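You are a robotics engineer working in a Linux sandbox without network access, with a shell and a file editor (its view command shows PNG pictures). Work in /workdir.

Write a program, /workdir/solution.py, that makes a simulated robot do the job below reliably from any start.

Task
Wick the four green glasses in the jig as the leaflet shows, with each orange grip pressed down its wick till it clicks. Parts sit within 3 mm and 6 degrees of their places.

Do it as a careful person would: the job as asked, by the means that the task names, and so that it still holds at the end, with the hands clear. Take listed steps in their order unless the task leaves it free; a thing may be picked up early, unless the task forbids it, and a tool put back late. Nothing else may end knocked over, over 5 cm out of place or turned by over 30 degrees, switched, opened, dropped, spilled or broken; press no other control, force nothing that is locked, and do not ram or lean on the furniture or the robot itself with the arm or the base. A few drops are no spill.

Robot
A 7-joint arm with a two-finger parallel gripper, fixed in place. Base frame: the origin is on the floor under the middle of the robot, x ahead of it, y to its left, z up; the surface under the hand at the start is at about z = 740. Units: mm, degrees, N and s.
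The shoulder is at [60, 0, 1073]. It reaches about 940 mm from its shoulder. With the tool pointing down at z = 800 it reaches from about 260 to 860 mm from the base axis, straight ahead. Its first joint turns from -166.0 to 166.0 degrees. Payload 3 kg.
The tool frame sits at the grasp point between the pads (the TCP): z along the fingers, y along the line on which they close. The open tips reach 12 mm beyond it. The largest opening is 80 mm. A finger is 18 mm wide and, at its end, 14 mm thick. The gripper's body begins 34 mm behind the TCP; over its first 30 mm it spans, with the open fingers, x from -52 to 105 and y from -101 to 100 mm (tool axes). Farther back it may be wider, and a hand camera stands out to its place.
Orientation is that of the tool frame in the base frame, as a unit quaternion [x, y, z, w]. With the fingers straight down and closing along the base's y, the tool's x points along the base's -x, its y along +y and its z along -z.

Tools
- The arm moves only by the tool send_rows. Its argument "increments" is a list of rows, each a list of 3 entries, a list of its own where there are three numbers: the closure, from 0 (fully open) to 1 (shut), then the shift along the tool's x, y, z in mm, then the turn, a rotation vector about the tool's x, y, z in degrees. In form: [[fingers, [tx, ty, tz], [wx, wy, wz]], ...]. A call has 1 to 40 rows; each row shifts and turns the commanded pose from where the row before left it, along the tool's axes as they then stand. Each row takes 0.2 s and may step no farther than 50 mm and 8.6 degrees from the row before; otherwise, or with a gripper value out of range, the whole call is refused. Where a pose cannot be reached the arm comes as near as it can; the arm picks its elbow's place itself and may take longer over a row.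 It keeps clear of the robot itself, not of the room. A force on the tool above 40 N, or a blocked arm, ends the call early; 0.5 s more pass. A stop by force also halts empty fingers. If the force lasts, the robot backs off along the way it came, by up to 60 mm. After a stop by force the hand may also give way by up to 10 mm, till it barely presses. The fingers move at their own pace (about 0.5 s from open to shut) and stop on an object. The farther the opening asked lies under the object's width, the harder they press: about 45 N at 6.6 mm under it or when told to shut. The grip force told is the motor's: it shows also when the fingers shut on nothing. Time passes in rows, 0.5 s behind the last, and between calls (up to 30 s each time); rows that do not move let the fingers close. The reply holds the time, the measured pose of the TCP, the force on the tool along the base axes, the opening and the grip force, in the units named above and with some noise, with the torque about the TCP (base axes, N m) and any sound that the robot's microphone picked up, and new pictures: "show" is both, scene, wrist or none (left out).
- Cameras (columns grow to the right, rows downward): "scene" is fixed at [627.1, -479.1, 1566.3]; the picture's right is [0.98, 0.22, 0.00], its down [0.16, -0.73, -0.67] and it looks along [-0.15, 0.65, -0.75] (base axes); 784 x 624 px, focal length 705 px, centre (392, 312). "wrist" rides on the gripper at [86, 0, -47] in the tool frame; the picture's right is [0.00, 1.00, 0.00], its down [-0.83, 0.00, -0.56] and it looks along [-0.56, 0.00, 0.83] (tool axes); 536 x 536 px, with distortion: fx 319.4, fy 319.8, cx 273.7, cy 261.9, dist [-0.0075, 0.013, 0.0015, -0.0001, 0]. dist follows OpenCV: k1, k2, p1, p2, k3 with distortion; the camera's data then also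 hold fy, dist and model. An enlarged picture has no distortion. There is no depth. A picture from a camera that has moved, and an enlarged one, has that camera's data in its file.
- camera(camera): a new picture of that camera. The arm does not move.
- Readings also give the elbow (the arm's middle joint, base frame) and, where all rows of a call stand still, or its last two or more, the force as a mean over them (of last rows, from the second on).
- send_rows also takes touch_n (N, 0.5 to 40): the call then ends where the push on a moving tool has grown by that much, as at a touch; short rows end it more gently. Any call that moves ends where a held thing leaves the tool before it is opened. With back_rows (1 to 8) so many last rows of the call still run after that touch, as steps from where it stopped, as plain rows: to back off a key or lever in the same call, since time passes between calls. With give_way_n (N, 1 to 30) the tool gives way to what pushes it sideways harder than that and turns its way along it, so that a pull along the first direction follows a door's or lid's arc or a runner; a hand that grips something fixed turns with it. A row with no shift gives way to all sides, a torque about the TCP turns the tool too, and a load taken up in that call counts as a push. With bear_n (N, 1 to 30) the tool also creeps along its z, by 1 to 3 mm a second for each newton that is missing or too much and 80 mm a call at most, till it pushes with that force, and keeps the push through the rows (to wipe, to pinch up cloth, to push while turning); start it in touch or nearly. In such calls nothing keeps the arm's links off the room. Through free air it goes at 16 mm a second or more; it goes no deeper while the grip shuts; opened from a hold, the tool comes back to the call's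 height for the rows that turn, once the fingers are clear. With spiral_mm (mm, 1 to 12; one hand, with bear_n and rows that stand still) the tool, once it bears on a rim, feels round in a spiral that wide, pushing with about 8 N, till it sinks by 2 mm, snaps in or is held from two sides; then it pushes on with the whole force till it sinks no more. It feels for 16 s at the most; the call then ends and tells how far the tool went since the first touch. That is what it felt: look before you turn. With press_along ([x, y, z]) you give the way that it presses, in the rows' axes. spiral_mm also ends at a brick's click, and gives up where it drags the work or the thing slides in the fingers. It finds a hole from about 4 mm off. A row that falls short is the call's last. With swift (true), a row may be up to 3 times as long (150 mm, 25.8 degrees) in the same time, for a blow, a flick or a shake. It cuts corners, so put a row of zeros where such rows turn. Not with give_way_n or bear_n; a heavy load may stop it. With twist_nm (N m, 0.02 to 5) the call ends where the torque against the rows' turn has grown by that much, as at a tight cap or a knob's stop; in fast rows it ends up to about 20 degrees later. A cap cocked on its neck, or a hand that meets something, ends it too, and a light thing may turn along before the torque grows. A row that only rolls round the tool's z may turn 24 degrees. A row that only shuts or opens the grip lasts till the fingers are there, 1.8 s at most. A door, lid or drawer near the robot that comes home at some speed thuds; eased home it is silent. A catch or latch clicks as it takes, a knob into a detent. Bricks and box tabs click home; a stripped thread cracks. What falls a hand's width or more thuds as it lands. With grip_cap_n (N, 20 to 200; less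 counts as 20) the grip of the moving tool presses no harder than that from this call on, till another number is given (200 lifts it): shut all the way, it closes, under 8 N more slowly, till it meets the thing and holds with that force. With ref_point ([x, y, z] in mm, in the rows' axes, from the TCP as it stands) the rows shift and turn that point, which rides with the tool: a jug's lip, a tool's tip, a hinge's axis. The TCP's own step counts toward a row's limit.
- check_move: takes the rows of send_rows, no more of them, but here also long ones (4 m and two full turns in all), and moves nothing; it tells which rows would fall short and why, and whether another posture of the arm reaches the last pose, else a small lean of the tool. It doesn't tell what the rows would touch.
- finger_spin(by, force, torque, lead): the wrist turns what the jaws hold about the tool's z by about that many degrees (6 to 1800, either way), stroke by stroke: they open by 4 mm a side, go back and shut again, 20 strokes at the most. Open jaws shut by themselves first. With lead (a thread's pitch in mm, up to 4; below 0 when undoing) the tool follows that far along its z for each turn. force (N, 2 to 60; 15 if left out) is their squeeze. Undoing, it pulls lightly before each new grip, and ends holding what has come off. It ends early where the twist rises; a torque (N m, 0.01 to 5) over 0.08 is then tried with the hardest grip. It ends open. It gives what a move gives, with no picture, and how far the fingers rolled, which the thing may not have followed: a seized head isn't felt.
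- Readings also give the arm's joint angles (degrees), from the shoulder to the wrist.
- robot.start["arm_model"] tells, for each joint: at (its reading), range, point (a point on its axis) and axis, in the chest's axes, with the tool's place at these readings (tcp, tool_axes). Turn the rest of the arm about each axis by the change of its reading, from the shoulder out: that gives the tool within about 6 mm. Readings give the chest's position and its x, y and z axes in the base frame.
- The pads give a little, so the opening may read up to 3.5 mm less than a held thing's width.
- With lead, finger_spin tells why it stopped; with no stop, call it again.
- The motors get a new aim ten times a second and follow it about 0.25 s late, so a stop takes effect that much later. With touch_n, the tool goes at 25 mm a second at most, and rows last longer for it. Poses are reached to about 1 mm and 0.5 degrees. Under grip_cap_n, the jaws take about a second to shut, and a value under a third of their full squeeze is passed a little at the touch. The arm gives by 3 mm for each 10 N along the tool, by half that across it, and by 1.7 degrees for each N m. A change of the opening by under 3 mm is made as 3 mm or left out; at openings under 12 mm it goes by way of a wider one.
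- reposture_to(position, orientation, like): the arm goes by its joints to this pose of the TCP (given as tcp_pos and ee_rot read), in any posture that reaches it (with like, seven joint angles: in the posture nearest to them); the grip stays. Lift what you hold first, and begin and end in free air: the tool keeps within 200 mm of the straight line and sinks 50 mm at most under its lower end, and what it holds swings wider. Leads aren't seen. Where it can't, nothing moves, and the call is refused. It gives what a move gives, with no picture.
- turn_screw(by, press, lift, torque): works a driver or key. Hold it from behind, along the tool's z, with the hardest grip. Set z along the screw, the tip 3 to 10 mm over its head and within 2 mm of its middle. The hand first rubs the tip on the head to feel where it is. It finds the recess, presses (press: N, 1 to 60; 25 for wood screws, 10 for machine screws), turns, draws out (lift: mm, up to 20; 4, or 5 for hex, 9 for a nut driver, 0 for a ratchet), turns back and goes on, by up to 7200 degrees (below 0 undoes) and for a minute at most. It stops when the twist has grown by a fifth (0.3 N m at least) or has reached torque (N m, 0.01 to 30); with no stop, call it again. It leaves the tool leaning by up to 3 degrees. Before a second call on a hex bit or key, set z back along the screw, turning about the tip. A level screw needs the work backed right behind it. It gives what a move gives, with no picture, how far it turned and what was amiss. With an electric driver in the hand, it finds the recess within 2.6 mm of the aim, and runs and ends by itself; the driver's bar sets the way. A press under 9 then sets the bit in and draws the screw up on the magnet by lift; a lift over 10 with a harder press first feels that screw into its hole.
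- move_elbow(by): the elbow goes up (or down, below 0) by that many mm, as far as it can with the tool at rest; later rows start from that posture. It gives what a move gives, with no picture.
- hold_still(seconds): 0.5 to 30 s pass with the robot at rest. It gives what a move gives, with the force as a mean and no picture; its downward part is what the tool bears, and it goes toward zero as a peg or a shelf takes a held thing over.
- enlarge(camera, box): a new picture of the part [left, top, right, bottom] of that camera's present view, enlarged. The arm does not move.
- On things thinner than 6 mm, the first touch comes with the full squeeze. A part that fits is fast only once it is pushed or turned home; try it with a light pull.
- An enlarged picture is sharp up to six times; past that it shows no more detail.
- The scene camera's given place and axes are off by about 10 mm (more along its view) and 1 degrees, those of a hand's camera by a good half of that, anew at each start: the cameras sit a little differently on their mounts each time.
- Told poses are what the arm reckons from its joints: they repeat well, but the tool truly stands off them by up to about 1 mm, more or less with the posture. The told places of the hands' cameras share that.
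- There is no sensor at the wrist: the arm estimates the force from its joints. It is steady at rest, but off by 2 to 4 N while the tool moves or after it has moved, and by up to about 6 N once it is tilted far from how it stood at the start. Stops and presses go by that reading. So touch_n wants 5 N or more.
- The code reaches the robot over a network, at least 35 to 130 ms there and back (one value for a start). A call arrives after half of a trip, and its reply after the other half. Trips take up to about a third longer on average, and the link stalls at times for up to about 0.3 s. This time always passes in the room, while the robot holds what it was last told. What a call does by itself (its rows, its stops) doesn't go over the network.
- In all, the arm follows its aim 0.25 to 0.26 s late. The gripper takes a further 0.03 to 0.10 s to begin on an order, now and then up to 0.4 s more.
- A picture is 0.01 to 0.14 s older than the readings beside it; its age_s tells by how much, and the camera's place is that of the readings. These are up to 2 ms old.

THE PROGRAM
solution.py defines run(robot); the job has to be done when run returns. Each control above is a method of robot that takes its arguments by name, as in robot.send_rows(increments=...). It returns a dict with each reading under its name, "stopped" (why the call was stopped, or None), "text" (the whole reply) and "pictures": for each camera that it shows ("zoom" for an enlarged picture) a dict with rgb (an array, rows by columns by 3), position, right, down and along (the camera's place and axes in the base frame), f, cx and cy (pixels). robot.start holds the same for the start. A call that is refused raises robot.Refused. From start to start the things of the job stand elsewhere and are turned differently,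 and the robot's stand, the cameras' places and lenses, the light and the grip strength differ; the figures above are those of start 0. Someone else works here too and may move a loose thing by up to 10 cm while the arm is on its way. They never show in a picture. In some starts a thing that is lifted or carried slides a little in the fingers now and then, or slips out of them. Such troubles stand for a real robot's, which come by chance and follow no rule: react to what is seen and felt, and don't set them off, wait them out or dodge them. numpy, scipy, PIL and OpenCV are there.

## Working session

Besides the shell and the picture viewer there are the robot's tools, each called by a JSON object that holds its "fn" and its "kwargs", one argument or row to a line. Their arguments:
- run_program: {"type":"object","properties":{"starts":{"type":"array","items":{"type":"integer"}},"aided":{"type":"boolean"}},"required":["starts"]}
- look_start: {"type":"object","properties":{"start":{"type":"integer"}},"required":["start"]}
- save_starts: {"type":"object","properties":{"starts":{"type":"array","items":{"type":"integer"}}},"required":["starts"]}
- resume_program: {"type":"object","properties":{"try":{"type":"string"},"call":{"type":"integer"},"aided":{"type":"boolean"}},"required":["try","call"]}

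Start 0 reads:
t: 0.0
tcp_pos: [378.3, 304.1, 1100.2]
ee_rot: [0.001, 1.0, 0.0, 0.001]
ft_force: [0.0, 0.0, 0.0]
torque: [0.0, 0.0, 0.0]
gripper_width: 80.0
gripper_force: 0.0
joint angles: [43.2, -19.9, 0.4, 135.4, 0.1, 64.4, 43.6]
elbow: [38.0, -19.9, 1398.0]
chest position: [0.0, 0.1, 1073.1]
chest axes: [[1.0, 0.0, 0.0], [0.0, 1.0, 0.0], [0.0, 0.0, 1.0]]
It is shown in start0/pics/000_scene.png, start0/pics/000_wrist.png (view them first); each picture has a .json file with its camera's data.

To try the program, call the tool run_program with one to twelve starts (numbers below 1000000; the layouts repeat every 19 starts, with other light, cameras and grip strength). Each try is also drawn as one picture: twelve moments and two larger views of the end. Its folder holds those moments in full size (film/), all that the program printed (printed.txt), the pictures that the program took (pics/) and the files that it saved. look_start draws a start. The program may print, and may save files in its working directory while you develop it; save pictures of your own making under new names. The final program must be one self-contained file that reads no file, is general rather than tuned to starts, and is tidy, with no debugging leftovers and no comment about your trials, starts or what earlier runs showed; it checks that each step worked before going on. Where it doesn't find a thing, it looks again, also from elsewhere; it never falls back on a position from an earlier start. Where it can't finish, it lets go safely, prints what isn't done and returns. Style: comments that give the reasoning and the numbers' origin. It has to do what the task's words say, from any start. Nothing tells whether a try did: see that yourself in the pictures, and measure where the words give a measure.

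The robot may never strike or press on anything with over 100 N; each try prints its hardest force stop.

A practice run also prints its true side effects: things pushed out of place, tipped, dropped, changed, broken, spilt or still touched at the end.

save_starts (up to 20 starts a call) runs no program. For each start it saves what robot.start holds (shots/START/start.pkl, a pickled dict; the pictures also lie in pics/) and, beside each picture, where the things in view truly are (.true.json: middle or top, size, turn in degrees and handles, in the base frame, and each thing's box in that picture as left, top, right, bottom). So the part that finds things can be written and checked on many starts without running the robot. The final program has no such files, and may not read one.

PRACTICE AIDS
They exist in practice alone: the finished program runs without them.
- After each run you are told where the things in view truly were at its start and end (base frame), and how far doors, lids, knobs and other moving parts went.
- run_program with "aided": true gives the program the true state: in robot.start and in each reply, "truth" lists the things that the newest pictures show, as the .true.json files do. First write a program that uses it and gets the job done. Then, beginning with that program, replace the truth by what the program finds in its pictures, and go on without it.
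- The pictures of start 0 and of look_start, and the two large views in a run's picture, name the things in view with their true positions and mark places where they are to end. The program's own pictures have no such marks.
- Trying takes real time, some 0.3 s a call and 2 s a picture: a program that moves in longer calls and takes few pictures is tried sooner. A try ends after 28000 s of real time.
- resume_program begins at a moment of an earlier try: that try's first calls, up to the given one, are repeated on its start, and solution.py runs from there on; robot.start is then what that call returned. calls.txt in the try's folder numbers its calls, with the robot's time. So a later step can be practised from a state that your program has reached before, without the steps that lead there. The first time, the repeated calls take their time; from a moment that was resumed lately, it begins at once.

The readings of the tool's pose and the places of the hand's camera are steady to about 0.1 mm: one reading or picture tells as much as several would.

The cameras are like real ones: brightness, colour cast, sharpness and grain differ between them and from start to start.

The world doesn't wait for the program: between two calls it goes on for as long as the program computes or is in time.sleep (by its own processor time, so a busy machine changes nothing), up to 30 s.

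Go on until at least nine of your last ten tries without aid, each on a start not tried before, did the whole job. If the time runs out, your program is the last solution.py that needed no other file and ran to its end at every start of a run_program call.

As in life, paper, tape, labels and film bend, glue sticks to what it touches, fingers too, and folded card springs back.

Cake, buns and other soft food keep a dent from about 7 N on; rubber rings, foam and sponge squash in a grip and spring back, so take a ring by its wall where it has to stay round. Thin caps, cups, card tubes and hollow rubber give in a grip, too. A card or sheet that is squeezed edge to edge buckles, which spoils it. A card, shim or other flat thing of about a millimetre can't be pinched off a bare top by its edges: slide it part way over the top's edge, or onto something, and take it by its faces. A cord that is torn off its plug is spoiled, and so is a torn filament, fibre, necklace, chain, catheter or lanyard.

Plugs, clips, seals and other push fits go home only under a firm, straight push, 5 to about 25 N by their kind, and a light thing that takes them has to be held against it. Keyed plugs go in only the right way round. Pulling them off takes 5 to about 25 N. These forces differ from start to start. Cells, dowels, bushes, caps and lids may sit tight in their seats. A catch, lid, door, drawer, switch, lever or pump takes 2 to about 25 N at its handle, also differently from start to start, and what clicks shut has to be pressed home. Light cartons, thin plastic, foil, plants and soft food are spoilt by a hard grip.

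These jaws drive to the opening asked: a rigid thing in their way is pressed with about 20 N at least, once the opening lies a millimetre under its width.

```bash
cd /workdir; ls -laR . | head -50; cat start0/pics/*.json; nproc; python3 -c "import cv2, numpy, scipy; print(cv2.__version__, numpy.__version__, scipy.__version__)"
```

```text
.:
total 16
drwxr-xr-x  4 agent agent 4096 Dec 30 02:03 .
drwxr-xr-x 22 root  root  4096 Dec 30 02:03 ..
drwxr-xr-x  2 agent agent 4096 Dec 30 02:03 pics
drwxr-xr-x  3 agent agent 4096 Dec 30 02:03 start0

./pics:
total 8
drwxr-xr-x 2 agent agent 4096 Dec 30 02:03 .
drwxr-xr-x 4 agent agent 4096 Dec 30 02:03 ..

./start0:
total 12
drwxr-xr-x 3 agent agent 4096 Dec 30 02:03 .
drwxr-xr-x 4 agent agent 4096 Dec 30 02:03 ..
drwxr-xr-x 2 agent agent 4096 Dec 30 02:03 pics

./start0/pics:
total 1236
drwxr-xr-x 2 agent agent   4096 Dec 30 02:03 .
drwxr-xr-x 3 agent agent   4096 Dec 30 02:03 ..
-rw-r--r-- 1 agent agent    196 Jan  1  1970 000_scene.json
-rw-r--r-- 1 agent agent 842131 Jan  1  1970 000_scene.png
-rw-r--r-- 1 agent agent    269 Jan  1  1970 000_wrist.json
-rw-r--r-- 1 agent agent 405300 Jan  1  1970 000_wrist.png
{"position": [627.1, -479.1, 1566.3], "right": [0.9757, 0.2192, 0.0], "down": [0.1635, -0.7276, -0.6663], "along": [-0.1461, 0.6501, -0.7457], "f": 705.1, "cx": 392.0, "cy": 312.0, "age_s": 0.107}{"position": [292.4, 304.3, 1147.1], "right": [0.0012, 1.0, 0.002], "down": [0.8264, -0.0021, 0.5631], "along": [0.5631, 0.001, -0.8264], "f": 319.4, "cx": 273.7, "cy": 261.9, "fy": 319.8, "dist": [-0.0075, 0.013, 0.0015, -0.0001, 0], "model": "radial", "age_s": 0.038}2
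4.12.0 2.3.5 1.16.1
```

View /workdir/start0/pics/000_scene.png

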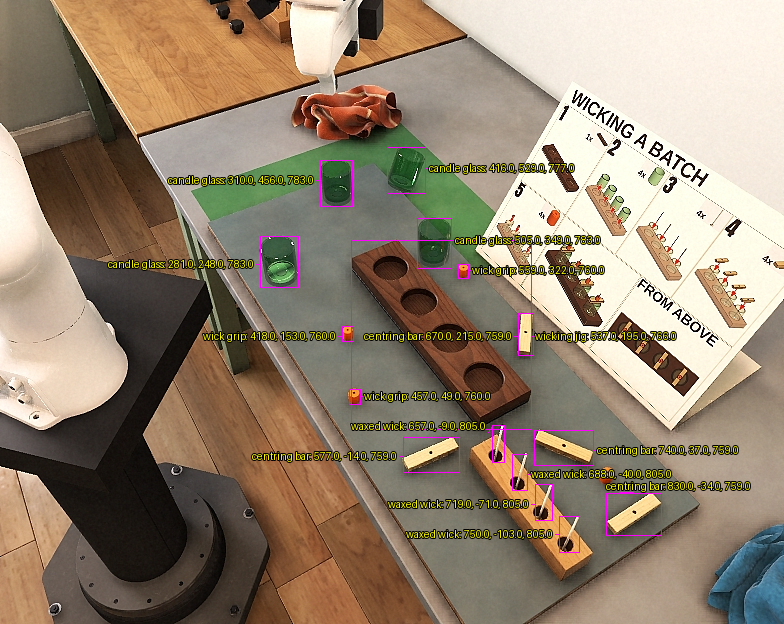

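View /workdir/start0/pics/000_wrist.png

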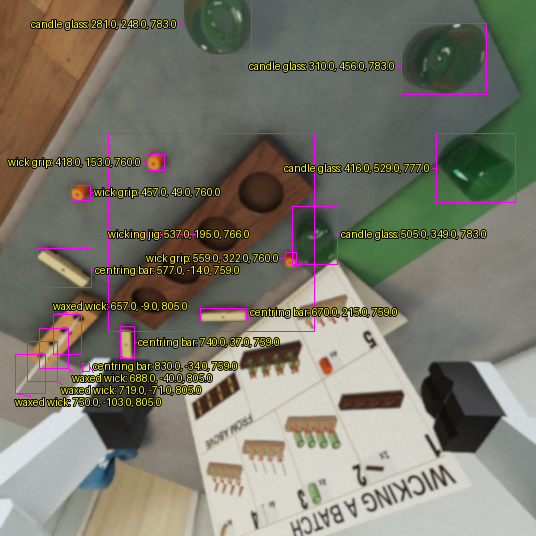

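{"fn": "save_starts", "kwargs": {
  "starts": [0,1,2,3,4,5,6,7,8,9,10,11,12,13,14,15,16,17,18]
}}

```text
shots/0: start.pkl, pics/000_scene.true.json, pics/000_wrist.true.json
shots/1: start.pkl, pics/000_scene.true.json, pics/000_wrist.true.json
shots/2: start.pkl, pics/000_scene.true.json, pics/000_wrist.true.json
shots/3: start.pkl, pics/000_scene.true.json, pics/000_wrist.true.json
shots/4: start.pkl, pics/000_scene.true.json, pics/000_wrist.true.json
shots/5: start.pkl, pics/000_scene.true.json, pics/000_wrist.true.json
shots/6: start.pkl, pics/000_scene.true.json, pics/000_wrist.true.json
shots/7: start.pkl, pics/000_scene.true.json, pics/000_wrist.true.json
shots/8: start.pkl, pics/000_scene.true.json, pics/000_wrist.true.json
shots/9: start.pkl, pics/000_scene.true.json, pics/000_wrist.true.json
shots/10: start.pkl, pics/000_scene.true.json, pics/000_wrist.true.json
shots/11: start.pkl, pics/000_scene.true.json, pics/000_wrist.true.json
shots/12: start.pkl, pics/000_scene.true.json, pics/000_wrist.true.json
shots/13: start.pkl, pics/000_scene.true.json, pics/000_wrist.true.json
shots/14: start.pkl, pics/000_scene.true.json, pics/000_wrist.true.json
shots/15: start.pkl, pics/000_scene.true.json, pics/000_wrist.true.json
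shots/16: start.pkl, pics/000_scene.true.json, pics/000_wrist.true.json
shots/17: start.pkl, pics/000_scene.true.json, pics/000_wrist.true.json
shots/18: start.pkl, pics/000_scene.true.json, pics/000_wrist.true.json
```

```bash
cd /workdir; cat > solution.py <<'EOF'
import cv2, numpy as np
def run(robot):
    print({k:v for k,v in robot.start.items() if k not in ('pictures',)})
    for i,b in enumerate([[470,70,784,430],[470,80,630,230],[580,150,784,330],[470,170,630,330],[590,270,740,420],[400,400,660,600],[440,410,540,490],[320,310,390,420],[240,220,320,300],[350,230,540,430],[570,460,670,540]]):
        r=robot.enlarge(camera='scene',box=b)
        p=r['pictures']['zoom']
        print(p['rgb'].shape, {k:v for k,v in p.items() if k!='rgb'})
    print(r['text'])
EOF
```

```text
(no output)
```

{"fn": "run_program", "kwargs": {
  "starts": [0],
  "aided": true
}}

```text
start 0: the program ran to its end; ended at 1 s after 11 calls; force stops 0; side effects: none; picture: runs/002_start0/film.png
truly, at the start (base frame, mm): wicking jig middle [537.0, 195.0, 766.0], turned -45.0 degrees; candle glass middle [505.0, 349.0, 783.0], turned -133.0 degrees; candle glass middle [310.0, 456.0, 783.0], turned 20.0 degrees; candle glass middle [281.0, 248.0, 783.0], turned 116.0 degrees; candle glass middle [416.0, 529.0, 777.0], turned 14.0 degrees; waxed wick middle [657.0, -9.0, 805.0], turned -45.0 degrees; waxed wick middle [688.0, -40.0, 805.0], turned -45.0 degrees; waxed wick middle [719.0, -71.0, 805.0], turned -45.0 degrees; waxed wick middle [750.0, -103.0, 805.0], turned -45.0 degrees; centring bar middle [740.0, 37.0, 759.0], turned 167.0 degrees; centring bar middle [670.0, 215.0, 759.0], turned 93.0 degrees; centring bar middle [577.0, -14.0, 759.0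], turned -140.0 degrees; centring bar middle [830.0, -34.0, 759.0], turned 45.0 degrees; wick grip middle [559.0, 322.0, 760.0], turned 178.0 degrees; wick grip middle [457.0, 49.0, 760.0], turned 111.0 degrees; wick grip middle [418.0, 153.0, 760.0], turned 14.0 degrees
truly, at the end (base frame, mm): wicking jig middle [537.0, 195.0, 766.0], turned -45.0 degrees; candle glass middle [505.0, 349.0, 783.0], turned -133.0 degrees; candle glass middle [310.0, 456.0, 783.0], turned 20.0 degrees; candle glass middle [281.0, 248.0, 783.0], turned 116.0 degrees; candle glass middle [416.0, 529.0, 777.0], turned 14.0 degrees; waxed wick middle [657.0, -9.0, 805.0], turned -45.0 degrees; waxed wick middle [688.0, -40.0, 805.0], turned -45.0 degrees; waxed wick middle [719.0, -71.0, 805.0], turned -45.0 degrees; waxed wick middle [750.0, -103.0, 805.0], turned -45.0 degrees; centring bar middle [740.0, 37.0, 759.0], turned 167.0 degrees; centring bar middle [670.0, 215.0, 759.0], turned 93.0 degrees; centring bar middle [577.0, -14.0, 759.0], turned -140.0 degrees; centring bar middle [830.0, -34.0, 759.0], turned 45.0 degrees; wick grip middle [559.0, 322.0, 760.0], turned 178.0 degrees; wick grip middle [457.0, 49.0, 760.0], turned 111.0 degrees; wick grip middle [418.0, 153.0, 760.0], turned 14.0 degrees
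osition': array([ 627.1, -479.1, 1566.3]), 'right': array([0.9757, 0.2192, 0.    ]), 'down': array([ 0.1635, -0.7276, -0.6663]), 'along': array([-0.1461,  0.6501, -0.7457]), 'f': 2933.3, 'cx': -265.3, 'cy': 965.1, 'age_s': 0.106}
(624, 784, 3) {'position': array([ 627.1, -479.1, 1566.3]), 'right': array([0.9757, 0.2192, 0.    ]), 'down': array([ 0.1635, -0.7276, -0.6663]), 'along': array([-0.1461,  0.6501, -0.7457]), 'f': 2444.4, 'cx': -574.9, 'cy': 561.6, 'age_s': 0.062}
(624, 784, 3) {'position': array([ 627.1, -479.1, 1566.3]), 'right': array([0.9757, 0.2192, 0.    ]), 'down': array([ 0.1635, -0.7276, -0.6663]), 'along': array([-0.1461,  0.6501, -0.7457]), 'f': 2750.0, 'cx': -224.2, 'cy': 553.8, 'age_s': 0.086}
(624, 784, 3) {'position': array([ 627.1, -479.1, 1566.3]), 'right': array([0.9757, 0.2192, 0.    ]), 'down': array([ 0.1635, -0.7276, -0.6663]), 'along': array([-0.1461,  0.6501, -0.7457]), 'f': 2933.3, 'cx': -743.7, 'cy': 174.7, 'age_s': 0.119}
(624, 784, 3) {'position': array([ 627.1, -479.1, 1566.3]), 'right': array([0.9757, 0.2192, 0.    ]), 'down': array([ 0.1635, -0.7276, -0.6663]), 'along': array([-0.1461,  0.6501, -0.7457]), 'f': 2126.2, 'cx': -24.1, 'cy': -254.9, 'age_s': 0.085}
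(624, 784, 3) {'position': array([ 627.1, -479.1, 1566.3]), 'right': array([0.9757, 0.2192, 0.    ]), 'down': array([ 0.1635, -0.7276, -0.6663]), 'along': array([-0.1461,  0.6501, -0.7457]), 'f': 5500.0, 'cx': -372.4, 'cy': -764.4, 'age_s': 0.118}
(624, 784, 3) {'position': array([ 627.1, -479.1, 1566.3]), 'right': array([0.9757, 0.2192, 0.    ]), 'down': array([ 0.1635, -0.7276, -0.6663]), 'along': array([-0.1461,  0.6501, -0.7457]), 'f': 4000.0, 'cx': 601.9, 'cy': 11.3, 'age_s': 0.084}
(624, 784, 3) {'position': array([ 627.1, -479.1, 1566.3]), 'right': array([0.9757, 0.2192, 0.    ]), 'down': array([ 0.1635, -0.7276, -0.6663]), 'along': array([-0.1461,  0.6501, -0.7457]), 'f': 5500.0, 'cx': 1265.6, 'cy': 717.6, 'age_s': 0.107}
(624, 784, 3) {'position': array([ 627.1, -479.1, 1566.3]), 'right': array([0.9757, 0.2192, 0.    ]), 'down': array([ 0.1635, -0.7276, -0.6663]), 'along': array([-0.1461,  0.6501, -0.7457]), 'f': 2200.0, 'cx': 226.6, 'cy': 255.8, 'age_s': 0.073}
(624, 784, 3) {'position': array([ 627.1, -479.1, 1566.3]), 'right': array([0.9757, 0.2192, 0.    ]), 'down': array([ 0.1635, -0.7276, -0.6663]), 'along': array([-0.1461,  0.6501, -0.7457]), 'f': 5500.0, 'cx': -1386.4, 'cy': -1154.4, 'age_s': 0.106}
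7.80 times; it has an f, cx and cy of its own
```

```bash
cd /workdir; ls -R runs/002_start0 | head -80; head -c 7000 runs/002_start0/printed.txt; echo; cat shots/0/pics/000_scene.true.json
```

```text
runs/002_start0:
calls.txt
film
film.png
pics
printed.txt
solution.py

runs/002_start0/film:
00_0s.png
01_0s.png
02_0s.png
03_0s.png
04_0s.png
05_0s.png
06_1s.png
07_1s.png
08_1s.png
09_1s.png
10_1s.png
11_1s.png

runs/002_start0/pics:
000_scene.json
000_scene.png
000_wrist.json
000_wrist.png
001_zoom.json
001_zoom.png
002_zoom.json
002_zoom.png
003_zoom.json
003_zoom.png
004_zoom.json
004_zoom.png
005_zoom.json
005_zoom.png
006_zoom.json
006_zoom.png
007_zoom.json
007_zoom.png
008_zoom.json
008_zoom.png
009_zoom.json
009_zoom.png
010_zoom.json
010_zoom.png
011_zoom.json
011_zoom.png
{'stopped': None, 'text': 't: 0.0\ntcp_pos: [378.3, 304.1, 1100.2]\nee_rot: [0.001, 1.0, 0.0, 0.001]\nft_force: [0.0, 0.0, 0.0]\ntorque: [0.0, 0.0, 0.0]\ngripper_width: 80.0\ngripper_force: 0.0\njoint angles: [43.2, -19.9, 0.4, 135.4, 0.1, 64.4, 43.6]\nelbow: [38.0, -19.9, 1398.0]\nchest position: [0.0, 0.1, 1073.1]\nchest axes: [[1.0, 0.0, 0.0], [0.0, 1.0, 0.0], [0.0, 0.0, 1.0]]', 't': 0.0, 'tcp_pos': [378.3, 304.1, 1100.2], 'ee_rot': [0.001, 1.0, 0.0, 0.001], 'ft_force': [0.0, 0.0, 0.0], 'torque': [0.0, 0.0, 0.0], 'gripper_width': 80.0, 'gripper_force': 0.0, 'joint angles': [43.2, -19.9, 0.4, 135.4, 0.1, 64.4, 43.6], 'elbow': [38.0, -19.9, 1398.0], 'chest position': [0.0, 0.1, 1073.1], 'chest axes': [[1.0, 0.0, 0.0], [0.0, 1.0, 0.0], [0.0, 0.0, 1.0]], 'truth': [{'name': 'wicking jig', 'centre': [537.0, 195.0, 766.0], 'size': [345.0, 85.0, 28.0], 'yaw': -45.0, 'tilt': 0, 'foot_top_z': [752.0, 780.0]}, {'name': 'candle glass', 'centre': [505.0, 349.0, 783.0], 'size': [52.0, 52.0, 62.0], 'yaw':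 -133.0, 'tilt': 0, 'foot_top_z': [752.0, 814.0]}, {'name': 'candle glass', 'centre': [310.0, 456.0, 783.0], 'size': [52.0, 52.0, 62.0], 'yaw': 20.0, 'tilt': 0, 'foot_top_z': [752.0, 814.0]}, {'name': 'candle glass', 'centre': [281.0, 248.0, 783.0], 'size': [52.0, 52.0, 62.0], 'yaw': 116.0, 'tilt': 0, 'foot_top_z': [752.0, 814.0]}, {'name': 'candle glass', 'centre': [416.0, 529.0, 777.0], 'size': [52.0, 52.0, 62.0], 'yaw': 14.0, 'tilt': 20, 'foot_top_z': [736.0, 819.0]}, {'name': 'waxed wick', 'centre': [657.0, -9.0, 805.0], 'size': [15.0, 15.0, 95.0], 'yaw': -45.0, 'tilt': 0, 'foot_top_z': [758.0, 853.0]}, {'name': 'waxed wick', 'centre': [688.0, -40.0, 805.0], 'size': [15.0, 15.0, 95.0], 'yaw': -45.0, 'tilt': 0, 'foot_top_z': [758.0, 853.0]}, {'name': 'waxed wick', 'centre': [719.0, -71.0, 805.0], 'size': [15.0, 15.0, 95.0], 'yaw': -45.0, 'tilt': 0, 'foot_top_z': [758.0, 853.0]}, {'name': 'waxed wick', 'centre': [750.0, -103.0, 805.0], 'size': [15.0, 15.0, 95.0], 'yaw': -45.0, 'tilt': 0, 'foot_top_z': [758.0, 853.0]}, {'name': 'centring bar', 'centre': [740.0, 37.0, 759.0], 'size': [72.0, 16.0, 14.0], 'yaw': 167.0, 'tilt': 0, 'foot_top_z': [752.0, 766.0]}, {'name': 'centring bar', 'centre': [670.0, 215.0, 759.0], 'size': [72.0, 16.0, 14.0], 'yaw': 93.0, 'tilt': 0, 'foot_top_z': [752.0, 766.0]}, {'name': 'centring bar', 'centre': [577.0, -14.0, 759.0], 'size': [72.0, 16.0, 14.0], 'yaw': -140.0, 'tilt': 0, 'foot_top_z': [752.0, 766.0]}, {'name': 'centring bar', 'centre': [830.0, -34.0, 759.0], 'size': [72.0, 16.0, 14.0], 'yaw': 45.0, 'tilt': 0, 'foot_top_z': [752.0, 766.0]}, {'name': 'wick grip', 'centre': [559.0, 322.0, 760.0], 'size': [15.0, 15.0, 16.0], 'yaw': 178.0, 'tilt': 0, 'foot_top_z': [752.0, 768.0]}, {'name': 'wick grip', 'centre': [457.0, 49.0, 760.0], 'size':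 [15.0, 15.0, 16.0], 'yaw': 111.0, 'tilt': 0, 'foot_top_z': [752.0, 768.0]}, {'name': 'wick grip', 'centre': [418.0, 153.0, 760.0], 'size': [15.0, 15.0, 16.0], 'yaw': 14.0, 'tilt': 0, 'foot_top_z': [752.0, 768.0]}], 'arm_model': {'at': [43.22, -19.92, 0.43, 135.44, 0.12, 64.42, 43.63], 'range': [[-164.0, 164.0], [-99.0, 99.0], [-164.0, 164.0], [6.0, 174.0], [-164.0, 164.0], [-33.0, 179.0], [-209.0, 119.0]], 'point': [[60.0, 0.0, 0.0], [60.0, 0.0, 0.0], [-18.5, -73.7, 297.1], [37.6, -20.2, 325.2], [314.4, 243.3, 234.2], [314.4, 243.3, 234.2], [378.3, 303.9, 127.3]], 'axis': [[0.0, 0.0, 1.0], [-0.6848, 0.7287, 0.0], [-0.2483, -0.2334, 0.9401], [-0.6899, 0.7239, -0.0025], [0.654, 0.6218, -0.4308], [-0.6892, 0.7245, -0.0006], [0.0012, 0.0003, -1.0]], 'slides': [False, False, False, False, False, False, False], 'tcp': [378.4, 304.0, 27.3], 'tool_axes': [[-1.0, 0.001, -0.0012], [0.001, 1.0, 0.0003], [0.0012, 0.0003, -1.0]]}}
(624, 784, 3) {'position': array([ 627.1, -479.1, 1566.3]), 'right': array([0.9757, 0.2192, 0.    ]), 'down': array([ 0.1635, -0.7276, -0.6663]), 'along': array([-0.1461,  0.6501, -0.7457]), 'f': 1222.2, 'cx': 104.5, 'cy': 419.5, 'age_s': 0.063}
(624, 784, 3) {'position': array([ 627.1, -479.1, 1566.3]), 'right': array([0.9757, 0.2192, 0.    ]), 'down': array([ 0.1635, -0.7276, -0.6663]), 'along': array([-0.1461,  0.6501, -0.7457]), 'f': 2933.3, 'cx': -265.3, 'cy': 965.1, 'age_s': 0.106}
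(624, 784, 3) {'position': array([ 627.1, -479.1, 1566.3]), 'right': array([0.9757, 0.2192, 0.    ]), 'down': array([ 0.1635, -0.7276, -0.6663]), 'along': array([-0.1461,  0.6501, -0.7457]), 'f': 2444.4, 'cx': -574.9, 'cy': 561.6, 'age_s': 0.062}
(624, 784, 3) {'position': array([ 627.1, -479.1, 1566.3]), 'right': array([0.9757, 0.2192, 0.    ]), 'down': array([ 0.1635, -0.7276, -0.6663]), 'along': array([-0.1461,  0.6501, -0.7457]), 'f': 2750.0, 'cx': -224.2, 'cy': 553.8, 'age_s': 0.086}
(624, 784, 3) {'position': array([ 627.1, -479.1, 1566.3]), 'right': array([0.9757, 0.2192, 0.    ]), 'down': array([ 0.1635, -0.7276, -0.6663]), 'along': array([-0.1461,  0.6501, -0.7457]), 'f': 2933.3, 'cx': -743.7, 'cy': 174.7, 'age_s': 0.119}
(624, 784, 3) {'position': array([ 627.1, -479.1, 1566.3]), 'right': array([0.9757, 0.2192, 0.    ]), 'down': array([ 0.1635, -0.7276, -0.6663]), 'along': array([-0.1461,  0.6501, -0.7457]), 'f': 2126.2, 'cx': -24.1, 'cy': -254.9, 'age_s': 0.085}
(624, 784, 3) {'position': array([ 627.1, -479.1, 1566.3]), 'right': array([0.9757, 0.2192, 0.    ]), 'down': array([ 0.1635, -0.7276, -0.6663]), 'along': array([-0.1461,  0.6501, -0.7457]), 'f': 5500.0, 'cx': -372.4, 'cy': -764.4, 'age_s': 0.118}
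(624, 784, 3) {'position': array([ 627.1, -479.1, 1566.3]), 'right': array([0.9757, 0.2192, 0.    ]), 'down': array([ 0.1635, -0.7276, -0.6663]), 'along': array([-0.1461,  0.6501, -0.7457]), 'f': 4000.0, 'cx': 601.9, 'cy': 11.3, 'age_s': 0.084}
(624, 784, 3) {'position': array([ 627.1, -479.1, 1566.3]), 'right': array([0.9757, 0.2192, 0.    ]), 'down': array([ 0.1635, -0.7276, -0.6663]), 'along': array([-0.1461,  0.6501, -0.7457]), 'f': 5500.0, 'cx': 1265.6, 'cy': 717.6, 'age_s': 0.107}
(624, 784, 3) {'position': array([ 627.1, -479.1, 1566.3]), 'right': array([0.9757, 0.2192, 0.    ]), 'down': array([ 0.1635, -0.7276, -0.6663]), 'along': array([-0.1461,  0.6501, -0.7457]), 'f': 2200.0, 'cx': 226.6, 'cy': 255.8, 'age_s': 0.073}
(624, 784, 3) {'position': array([ 627.1, -479.1, 1566.3]), 'right': array([0.9757, 0.2192, 0.    ]), 'down': array([ 0.1635, -0.7276, -0.6663]), 'along': array([-0.1461,  0.6501, -0.7457]), 'f': 5500.0, 'cx': -1386.4, 'cy': -1154.4, 'age_s': 0.106}
7.80 times; it has an f, cx and cy of its own

{"time_s": 0.0, "things": [{"name": "wicking jig", "centre": [537.0, 195.0, 766.0], "size": [345.0, 85.0, 28.0], "yaw": -45.0, "tilt": 0, "foot_top_z": [752.0, 780.0], "box": [351, 240, 531, 429]}, {"name": "candle glass", "centre": [505.0, 349.0, 783.0], "size": [52.0, 52.0, 62.0], "yaw": -133.0, "tilt": 0, "foot_top_z": [752.0, 814.0], "box": [417, 218, 451, 268]}, {"name": "candle glass", "centre": [310.0, 456.0, 783.0], "size": [52.0, 52.0, 62.0], "yaw": 20.0, "tilt": 0, "foot_top_z": [752.0, 814.0], "box": [320, 160, 352, 206]}, {"name": "candle glass", "centre": [281.0, 248.0, 783.0], "size": [52.0, 52.0, 62.0], "yaw": 116.0, "tilt": 0, "foot_top_z": [752.0, 814.0], "box": [260, 236, 298, 287]}, {"name": "candle glass", "centre": [416.0, 529.0, 777.0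], "size": [52.0, 52.0, 62.0], "yaw": 14.0, "tilt": 20, "foot_top_z": [736.0, 819.0], "box": [387, 147, 425, 193]}, {"name": "waxed wick", "centre": [657.0, -9.0, 805.0], "size": [15.0, 15.0, 95.0], "yaw": -45.0, "tilt": 0, "foot_top_z": [758.0, 853.0], "box": [492, 425, 504, 462]}, {"name": "waxed wick", "centre": [688.0, -40.0, 805.0], "size": [15.0, 15.0, 95.0], "yaw": -45.0, "tilt": 0, "foot_top_z": [758.0, 853.0], "box": [512, 454, 527, 490]}, {"name": "waxed wick", "centre": [719.0, -71.0, 805.0], "size": [15.0, 15.0, 95.0], "yaw": -45.0, "tilt": 0, "foot_top_z": [758.0, 853.0], "box": [535, 484, 552, 520]}, {"name": "waxed wick", "centre": [750.0, -103.0, 805.0], "size": [15.0, 15.0, 95.0], "yaw": -45.0, "tilt": 0, "foot_top_z": [758.0, 853.0], "box": [559, 516, 579, 552]}, {"name": "centring bar", "centre": [740.0, 37.0, 759.0], "size": [72.0, 16.0, 14.0], "yaw": 167.0, "tilt": 0, "foot_top_z": [752.0, 766.0], "box": [534, 430, 593, 465]}, {"name": "centring bar", "centre": [670.0, 215.0, 759.0], "size": [72.0, 16.0, 14.0], "yaw": 93.0, "tilt": 0, "foot_top_z": [752.0, 766.0], "box": [518, 313, 533, 355]}, {"name": "centring bar", "centre": [577.0, -14.0, 759.0], "size": [72.0, 16.0, 14.0], "yaw": -140.0, "tilt": 0, "foot_top_z": [752.0, 766.0], "box": [403, 437, 459, 472]}, {"name": "centring bar", "centre": [830.0, -34.0, 759.0], "size": [72.0, 16.0, 14.0], "yaw": 45.0, "tilt": 0, "foot_top_z": [752.0, 766.0], "box": [606, 493, 661, 535]}, {"name": "wick grip", "centre": [559.0, 322.0, 760.0], "size": [15.0, 15.0, 16.0], "yaw": 178.0, "tilt": 0, "foot_top_z": [752.0, 768.0], "box": [458, 264, 468, 278]}, {"name": "wick grip", "centre": [457.0, 49.0, 760.0], "size": [15.0, 15.0, 16.0], "yaw": 111.0, "tilt": 0, "foot_top_z": [752.0, 768.0], "box": [349, 389, 360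, 404]}, {"name": "wick grip", "centre": [418.0, 153.0, 760.0], "size": [15.0, 15.0, 16.0], "yaw": 14.0, "tilt": 0, "foot_top_z": [752.0, 768.0], "box": [342, 326, 353, 341]}]}
```

View /workdir/runs/002_start0/pics/001_zoom.png

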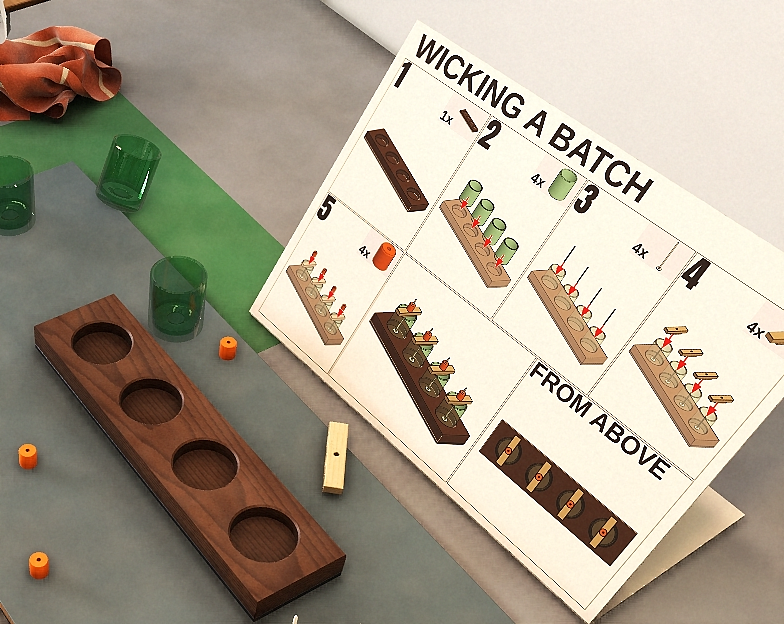

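View /workdir/runs/002_start0/pics/004_zoom.png

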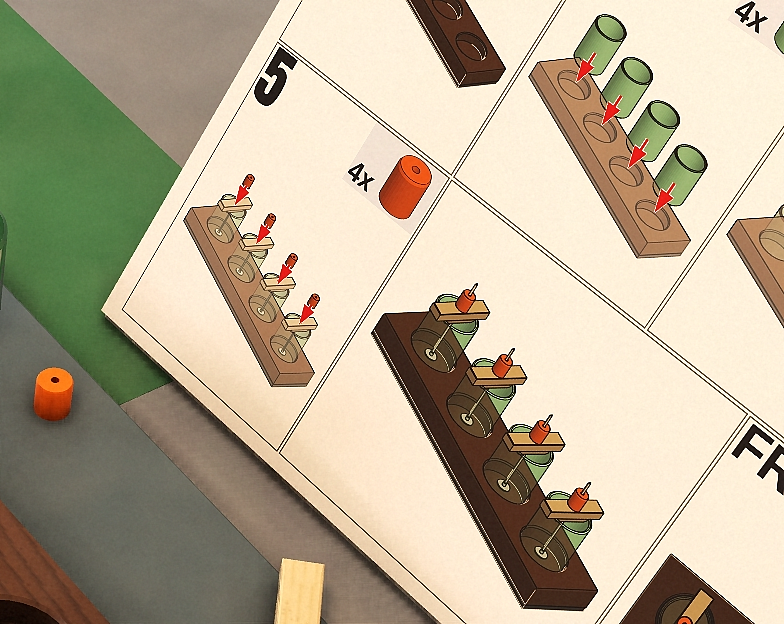

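View /workdir/runs/002_start0/pics/005_zoom.png

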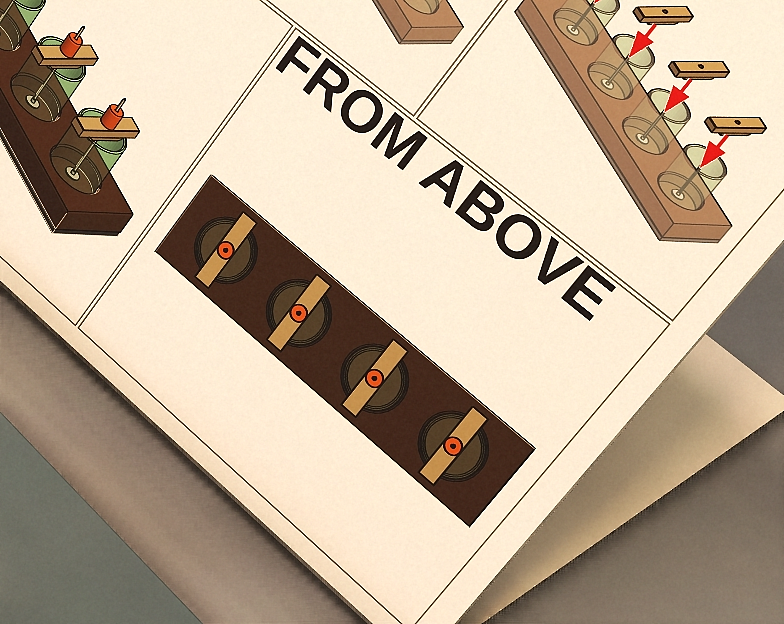

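View /workdir/runs/002_start0/pics/006_zoom.png

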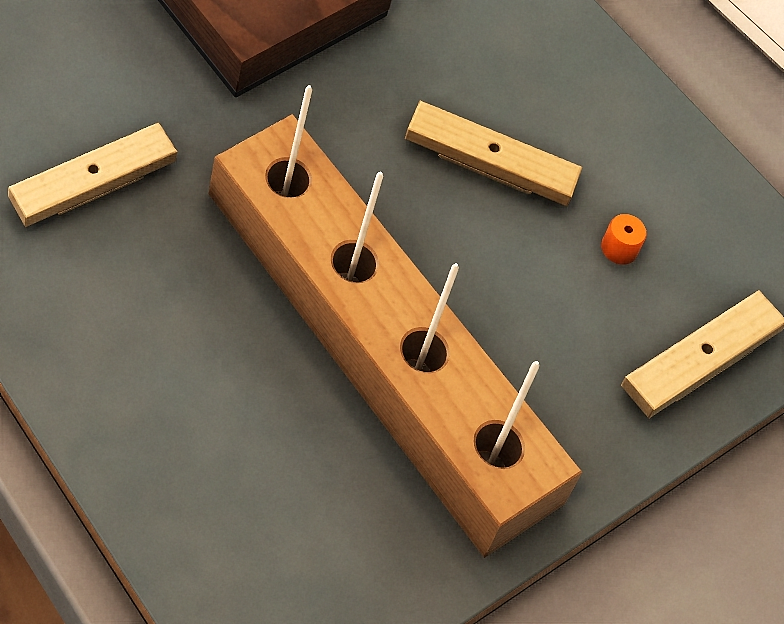

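```bash
cd /workdir; cat > /tmp/a.py <<'EOF'
import pickle, json, numpy as np, cv2
ims=[];ws=[]
for s in range(19):
    d=pickle.load(open(f'shots/{s}/start.pkl','rb'))
    th={}
    for c in ('scene','wrist'):
        for t in json.load(open(f'shots/{s}/pics/000_{c}.true.json'))['things']:
            th[(t['name'],tuple(t['centre']))]=t
    print('==',s,d['tcp_pos'],d['ee_rot'],d['chest position'],d['pictures']['scene']['position'],d['pictures']['scene']['f'],d['pictures']['wrist']['f'], d['pictures']['wrist']['rgb'].shape)
    for k,t in sorted(th.items()):
        print('   ',t['name'],t['centre'],t['size'],t['yaw'],t['tilt'],t['foot_top_z'])
    ims.append(d['pictures']['scene']['rgb']); ws.append(d['pictures']['wrist']['rgb'])
for k in range(0,19,4):
    g=ims[k:k+4]
    while len(g)<4: g.append(np.zeros_like(ims[0]))
    g=[cv2.resize(x,(784,624)) for x in g]
    cv2.imwrite(f'/tmp/m{k//4}.png',np.vstack([np.hstack(g[:2]),np.hstack(g[2:])])[:,:,::-1])
EOF
python3 /tmp/a.py > /tmp/truth.txt; grep -E '==|jig' /tmp/truth.txt; grep -v -E ' 0 \[' /tmp/truth.txt | grep -v ==; awk '{print $1,$2}' /tmp/truth.txt | grep -v == | sort | uniq -c; grep -v == /tmp/truth.txt | sed -E 's/\[[^]]*\]//' | awk '{print $1,$2,$3,$4,$5}' | sort | uniq -c
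```

```text
== 0 [378.3, 304.1, 1100.2] [0.001, 1.0, 0.0, 0.001] [0.0, 0.1, 1073.1] [ 627.1 -479.1 1566.3] 705.1 319.4 (536, 536, 3)
    wicking jig [537.0, 195.0, 766.0] [345.0, 85.0, 28.0] -45.0 0 [752.0, 780.0]
== 1 [320.8, 458.4, 1096.4] [-0.002, 1.0, -0.001, -0.001] [0.1, -0.0, 1073.1] [ 610.1 -454.8 1339.3] 767.1 319.4 (536, 536, 3)
    wicking jig [431.0, 301.0, 766.0] [345.0, 85.0, 28.0] -45.0 0 [752.0, 780.0]
== 2 [361.2, 324.2, 1084.6] [0.0, 1.0, 0.0, 0.0] [0.1, 0.1, 1073.0] [-234.7  331.3 1472.9] 813.2 319.4 (536, 536, 3)
    wicking jig [573.0, 372.0, 766.0] [345.0, 85.0, 28.0] -45.0 0 [752.0, 780.0]
== 3 [284.6, 413.8, 1029.3] [0.004, 1.0, 0.0, -0.001] [-0.1, 0.0, 1072.9] [ 636.9 -476.4 1482. ] 753.7 319.4 (536, 536, 3)
    wicking jig [573.0, 231.0, 766.0] [345.0, 85.0, 28.0] -45.0 0 [752.0, 780.0]
== 4 [420.1, 338.5, 1040.9] [0.0, 1.0, 0.0, 0.0] [-0.1, -0.1, 1073.1] [ 817.6 -281.1 1529. ] 767.7 319.4 (536, 536, 3)
    wicking jig [467.0, 337.0, 766.0] [345.0, 85.0, 28.0] -45.0 0 [752.0, 780.0]
== 5 [461.7, 269.2, 1083.3] [0.0, 1.0, 0.0, 0.0] [0.1, 0.3, 1073.0] [-232.4  599.4 1413.5] 792.5 319.4 (536, 536, 3)
    wicking jig [573.0, 372.0, 766.0] [345.0, 85.0, 28.0] -45.0 0 [752.0, 780.0]
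== 6 [413.3, 168.1, 1094.7] [0.0, 1.0, 0.0, 0.0] [-0.2, -0.1, 1073.0] [ 874.1 -383.3 1349.1] 754.4 319.4 (536, 536, 3)
    wicking jig [608.0, 337.0, 766.0] [345.0, 85.0, 28.0] -45.0 0 [752.0, 780.0]
== 7 [237.3, 402.1, 1088.2] [0.0, 1.0, 0.0, 0.0] [0.1, 0.0, 1073.0] [ 800.3 -254.  1439.6] 713.5 319.4 (536, 536, 3)
    wicking jig [467.0, 407.0, 766.0] [345.0, 85.0, 28.0] -45.0 0 [752.0, 780.0]
== 8 [426.7, 249.7, 1080.8] [-0.001, 1.0, 0.001, 0.0] [-0.2, -0.1, 1073.0] [ 530.2 -322.5 1596.6] 705.3 319.4 (536, 536, 3)
    wicking jig [573.0, 301.0, 766.0] [345.0, 85.0, 28.0] -45.0 0 [752.0, 780.0]
== 9 [235.6, 460.0, 1003.8] [0.0, 1.0, 0.0, 0.0] [-0.1, -0.1, 1073.1] [ 645.1 -376.1 1508.8] 702.9 319.4 (536, 536, 3)
    wicking jig [467.0, 407.0, 766.0] [345.0, 85.0, 28.0] -45.0 0 [752.0, 780.0]
== 10 [445.1, 211.4, 1008.3] [-0.001, 1.0, 0.0, 0.0] [0.1, -0.1, 1073.0] [ 533.1 -409.5 1543.6] 672.7 319.4 (536, 536, 3)
    wicking jig [537.0, 266.0, 766.0] [345.0, 85.0, 28.0] -45.0 0 [752.0, 780.0]
== 11 [383.7, 214.3, 1058.8] [0.0, 1.0, 0.0, 0.0] [-0.1, -0.0, 1073.0] [ 721.8 -387.2 1489.6] 742.0 319.4 (536, 536, 3)
    wicking jig [573.0, 372.0, 766.0] [345.0, 85.0, 28.0] -45.0 0 [752.0, 780.0]
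== 12 [455.4, 12.8, 1034.6] [0.0, 1.0, 0.0, 0.001] [0.2, 0.0, 1072.9] [ 538.3 -552.8 1356.3] 857.2 319.4 (536, 536, 3)
    wicking jig [502.0, 231.0, 766.0] [345.0, 85.0, 28.0] -45.0 0 [752.0, 780.0]
== 13 [400.9, -190.4, 1048.7] [0.0, 1.0, 0.0, 0.0] [0.0, 0.0, 1073.0] [ 822.8 -729.4 2180. ] 857.2 319.4 (536, 536, 3)
    wicking jig [502.0, 301.0, 766.0] [345.0, 85.0, 28.0] -45.0 0 [752.0, 780.0]
== 14 [383.9, 122.1, 1029.8] [0.0, 1.0, 0.0, 0.001] [-0.0, 0.1, 1073.1] [-176.2  718.  1483.3] 705.8 319.4 (536, 536, 3)
    wicking jig [537.0, 407.0, 766.0] [345.0, 85.0, 28.0] -45.0 0 [752.0, 780.0]
== 15 [373.8, 316.2, 1002.7] [0.0, 1.0, 0.0, 0.0] [0.1, -0.1, 1073.0] [ 703.2 -474.2 1362.2] 774.9 319.4 (536, 536, 3)
    wicking jig [528.0, 308.0, 766.0] [345.0, 85.0, 28.0] -43.0 0 [752.0, 780.0]
== 16 [468.5, -127.0, 1043.5] [-0.001, 1.0, 0.0, 0.0] [0.1, -0.1, 1072.8] [ 843.9 -246.6 1565.2] 695.6 319.4 (536, 536, 3)
    wicking jig [573.0, 372.0, 766.0] [345.0, 85.0, 28.0] -45.0 0 [752.0, 780.0]
== 17 [426.6, 147.6, 1045.4] [0.0, 1.0, 0.0, 0.0] [0.1, 0.2, 1073.1] [ 741.  -510.3 1439.7] 827.5 319.4 (536, 536, 3)
    wicking jig [559.0, 291.0, 766.0] [345.0, 85.0, 28.0] 150.0 0 [752.0, 780.0]
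== 18 [429.8, 219.9, 1029.7] [0.0, 1.0, 0.0, 0.0] [-0.1, -0.0, 1073.0] [ 864.  -311.3 1448.7] 654.2 319.4 (536, 536, 3)
    wicking jig [573.0, 301.0, 766.0] [345.0, 85.0, 28.0] -45.0 0 [752.0, 780.0]
    candle glass [416.0, 529.0, 777.0] [52.0, 52.0, 62.0] 14.0 20 [736.0, 819.0]
    wick grip [721.0, 211.0, 747.0] [15.0, 15.0, 16.0] 133.0 90 [737.0, 758.0]
    candle glass [529.0, 623.0, 778.0] [52.0, 52.0, 62.0] 58.0 25 [737.0, 820.0]
    centring bar [733.0, 278.0, 748.0] [72.0, 16.0, 14.0] -43.0 90 [740.0, 756.0]
     76 candle glass
     76 centring bar
     76 waxed wick
     57 wick grip
     19 wicking jig
     76 candle glass [52.0, 52.0, 62.0]
     76 centring bar [72.0, 16.0, 14.0]
     76 waxed wick [15.0, 15.0, 95.0]
     57 wick grip [15.0, 15.0, 16.0]
     19 wicking jig [345.0, 85.0, 28.0]
```

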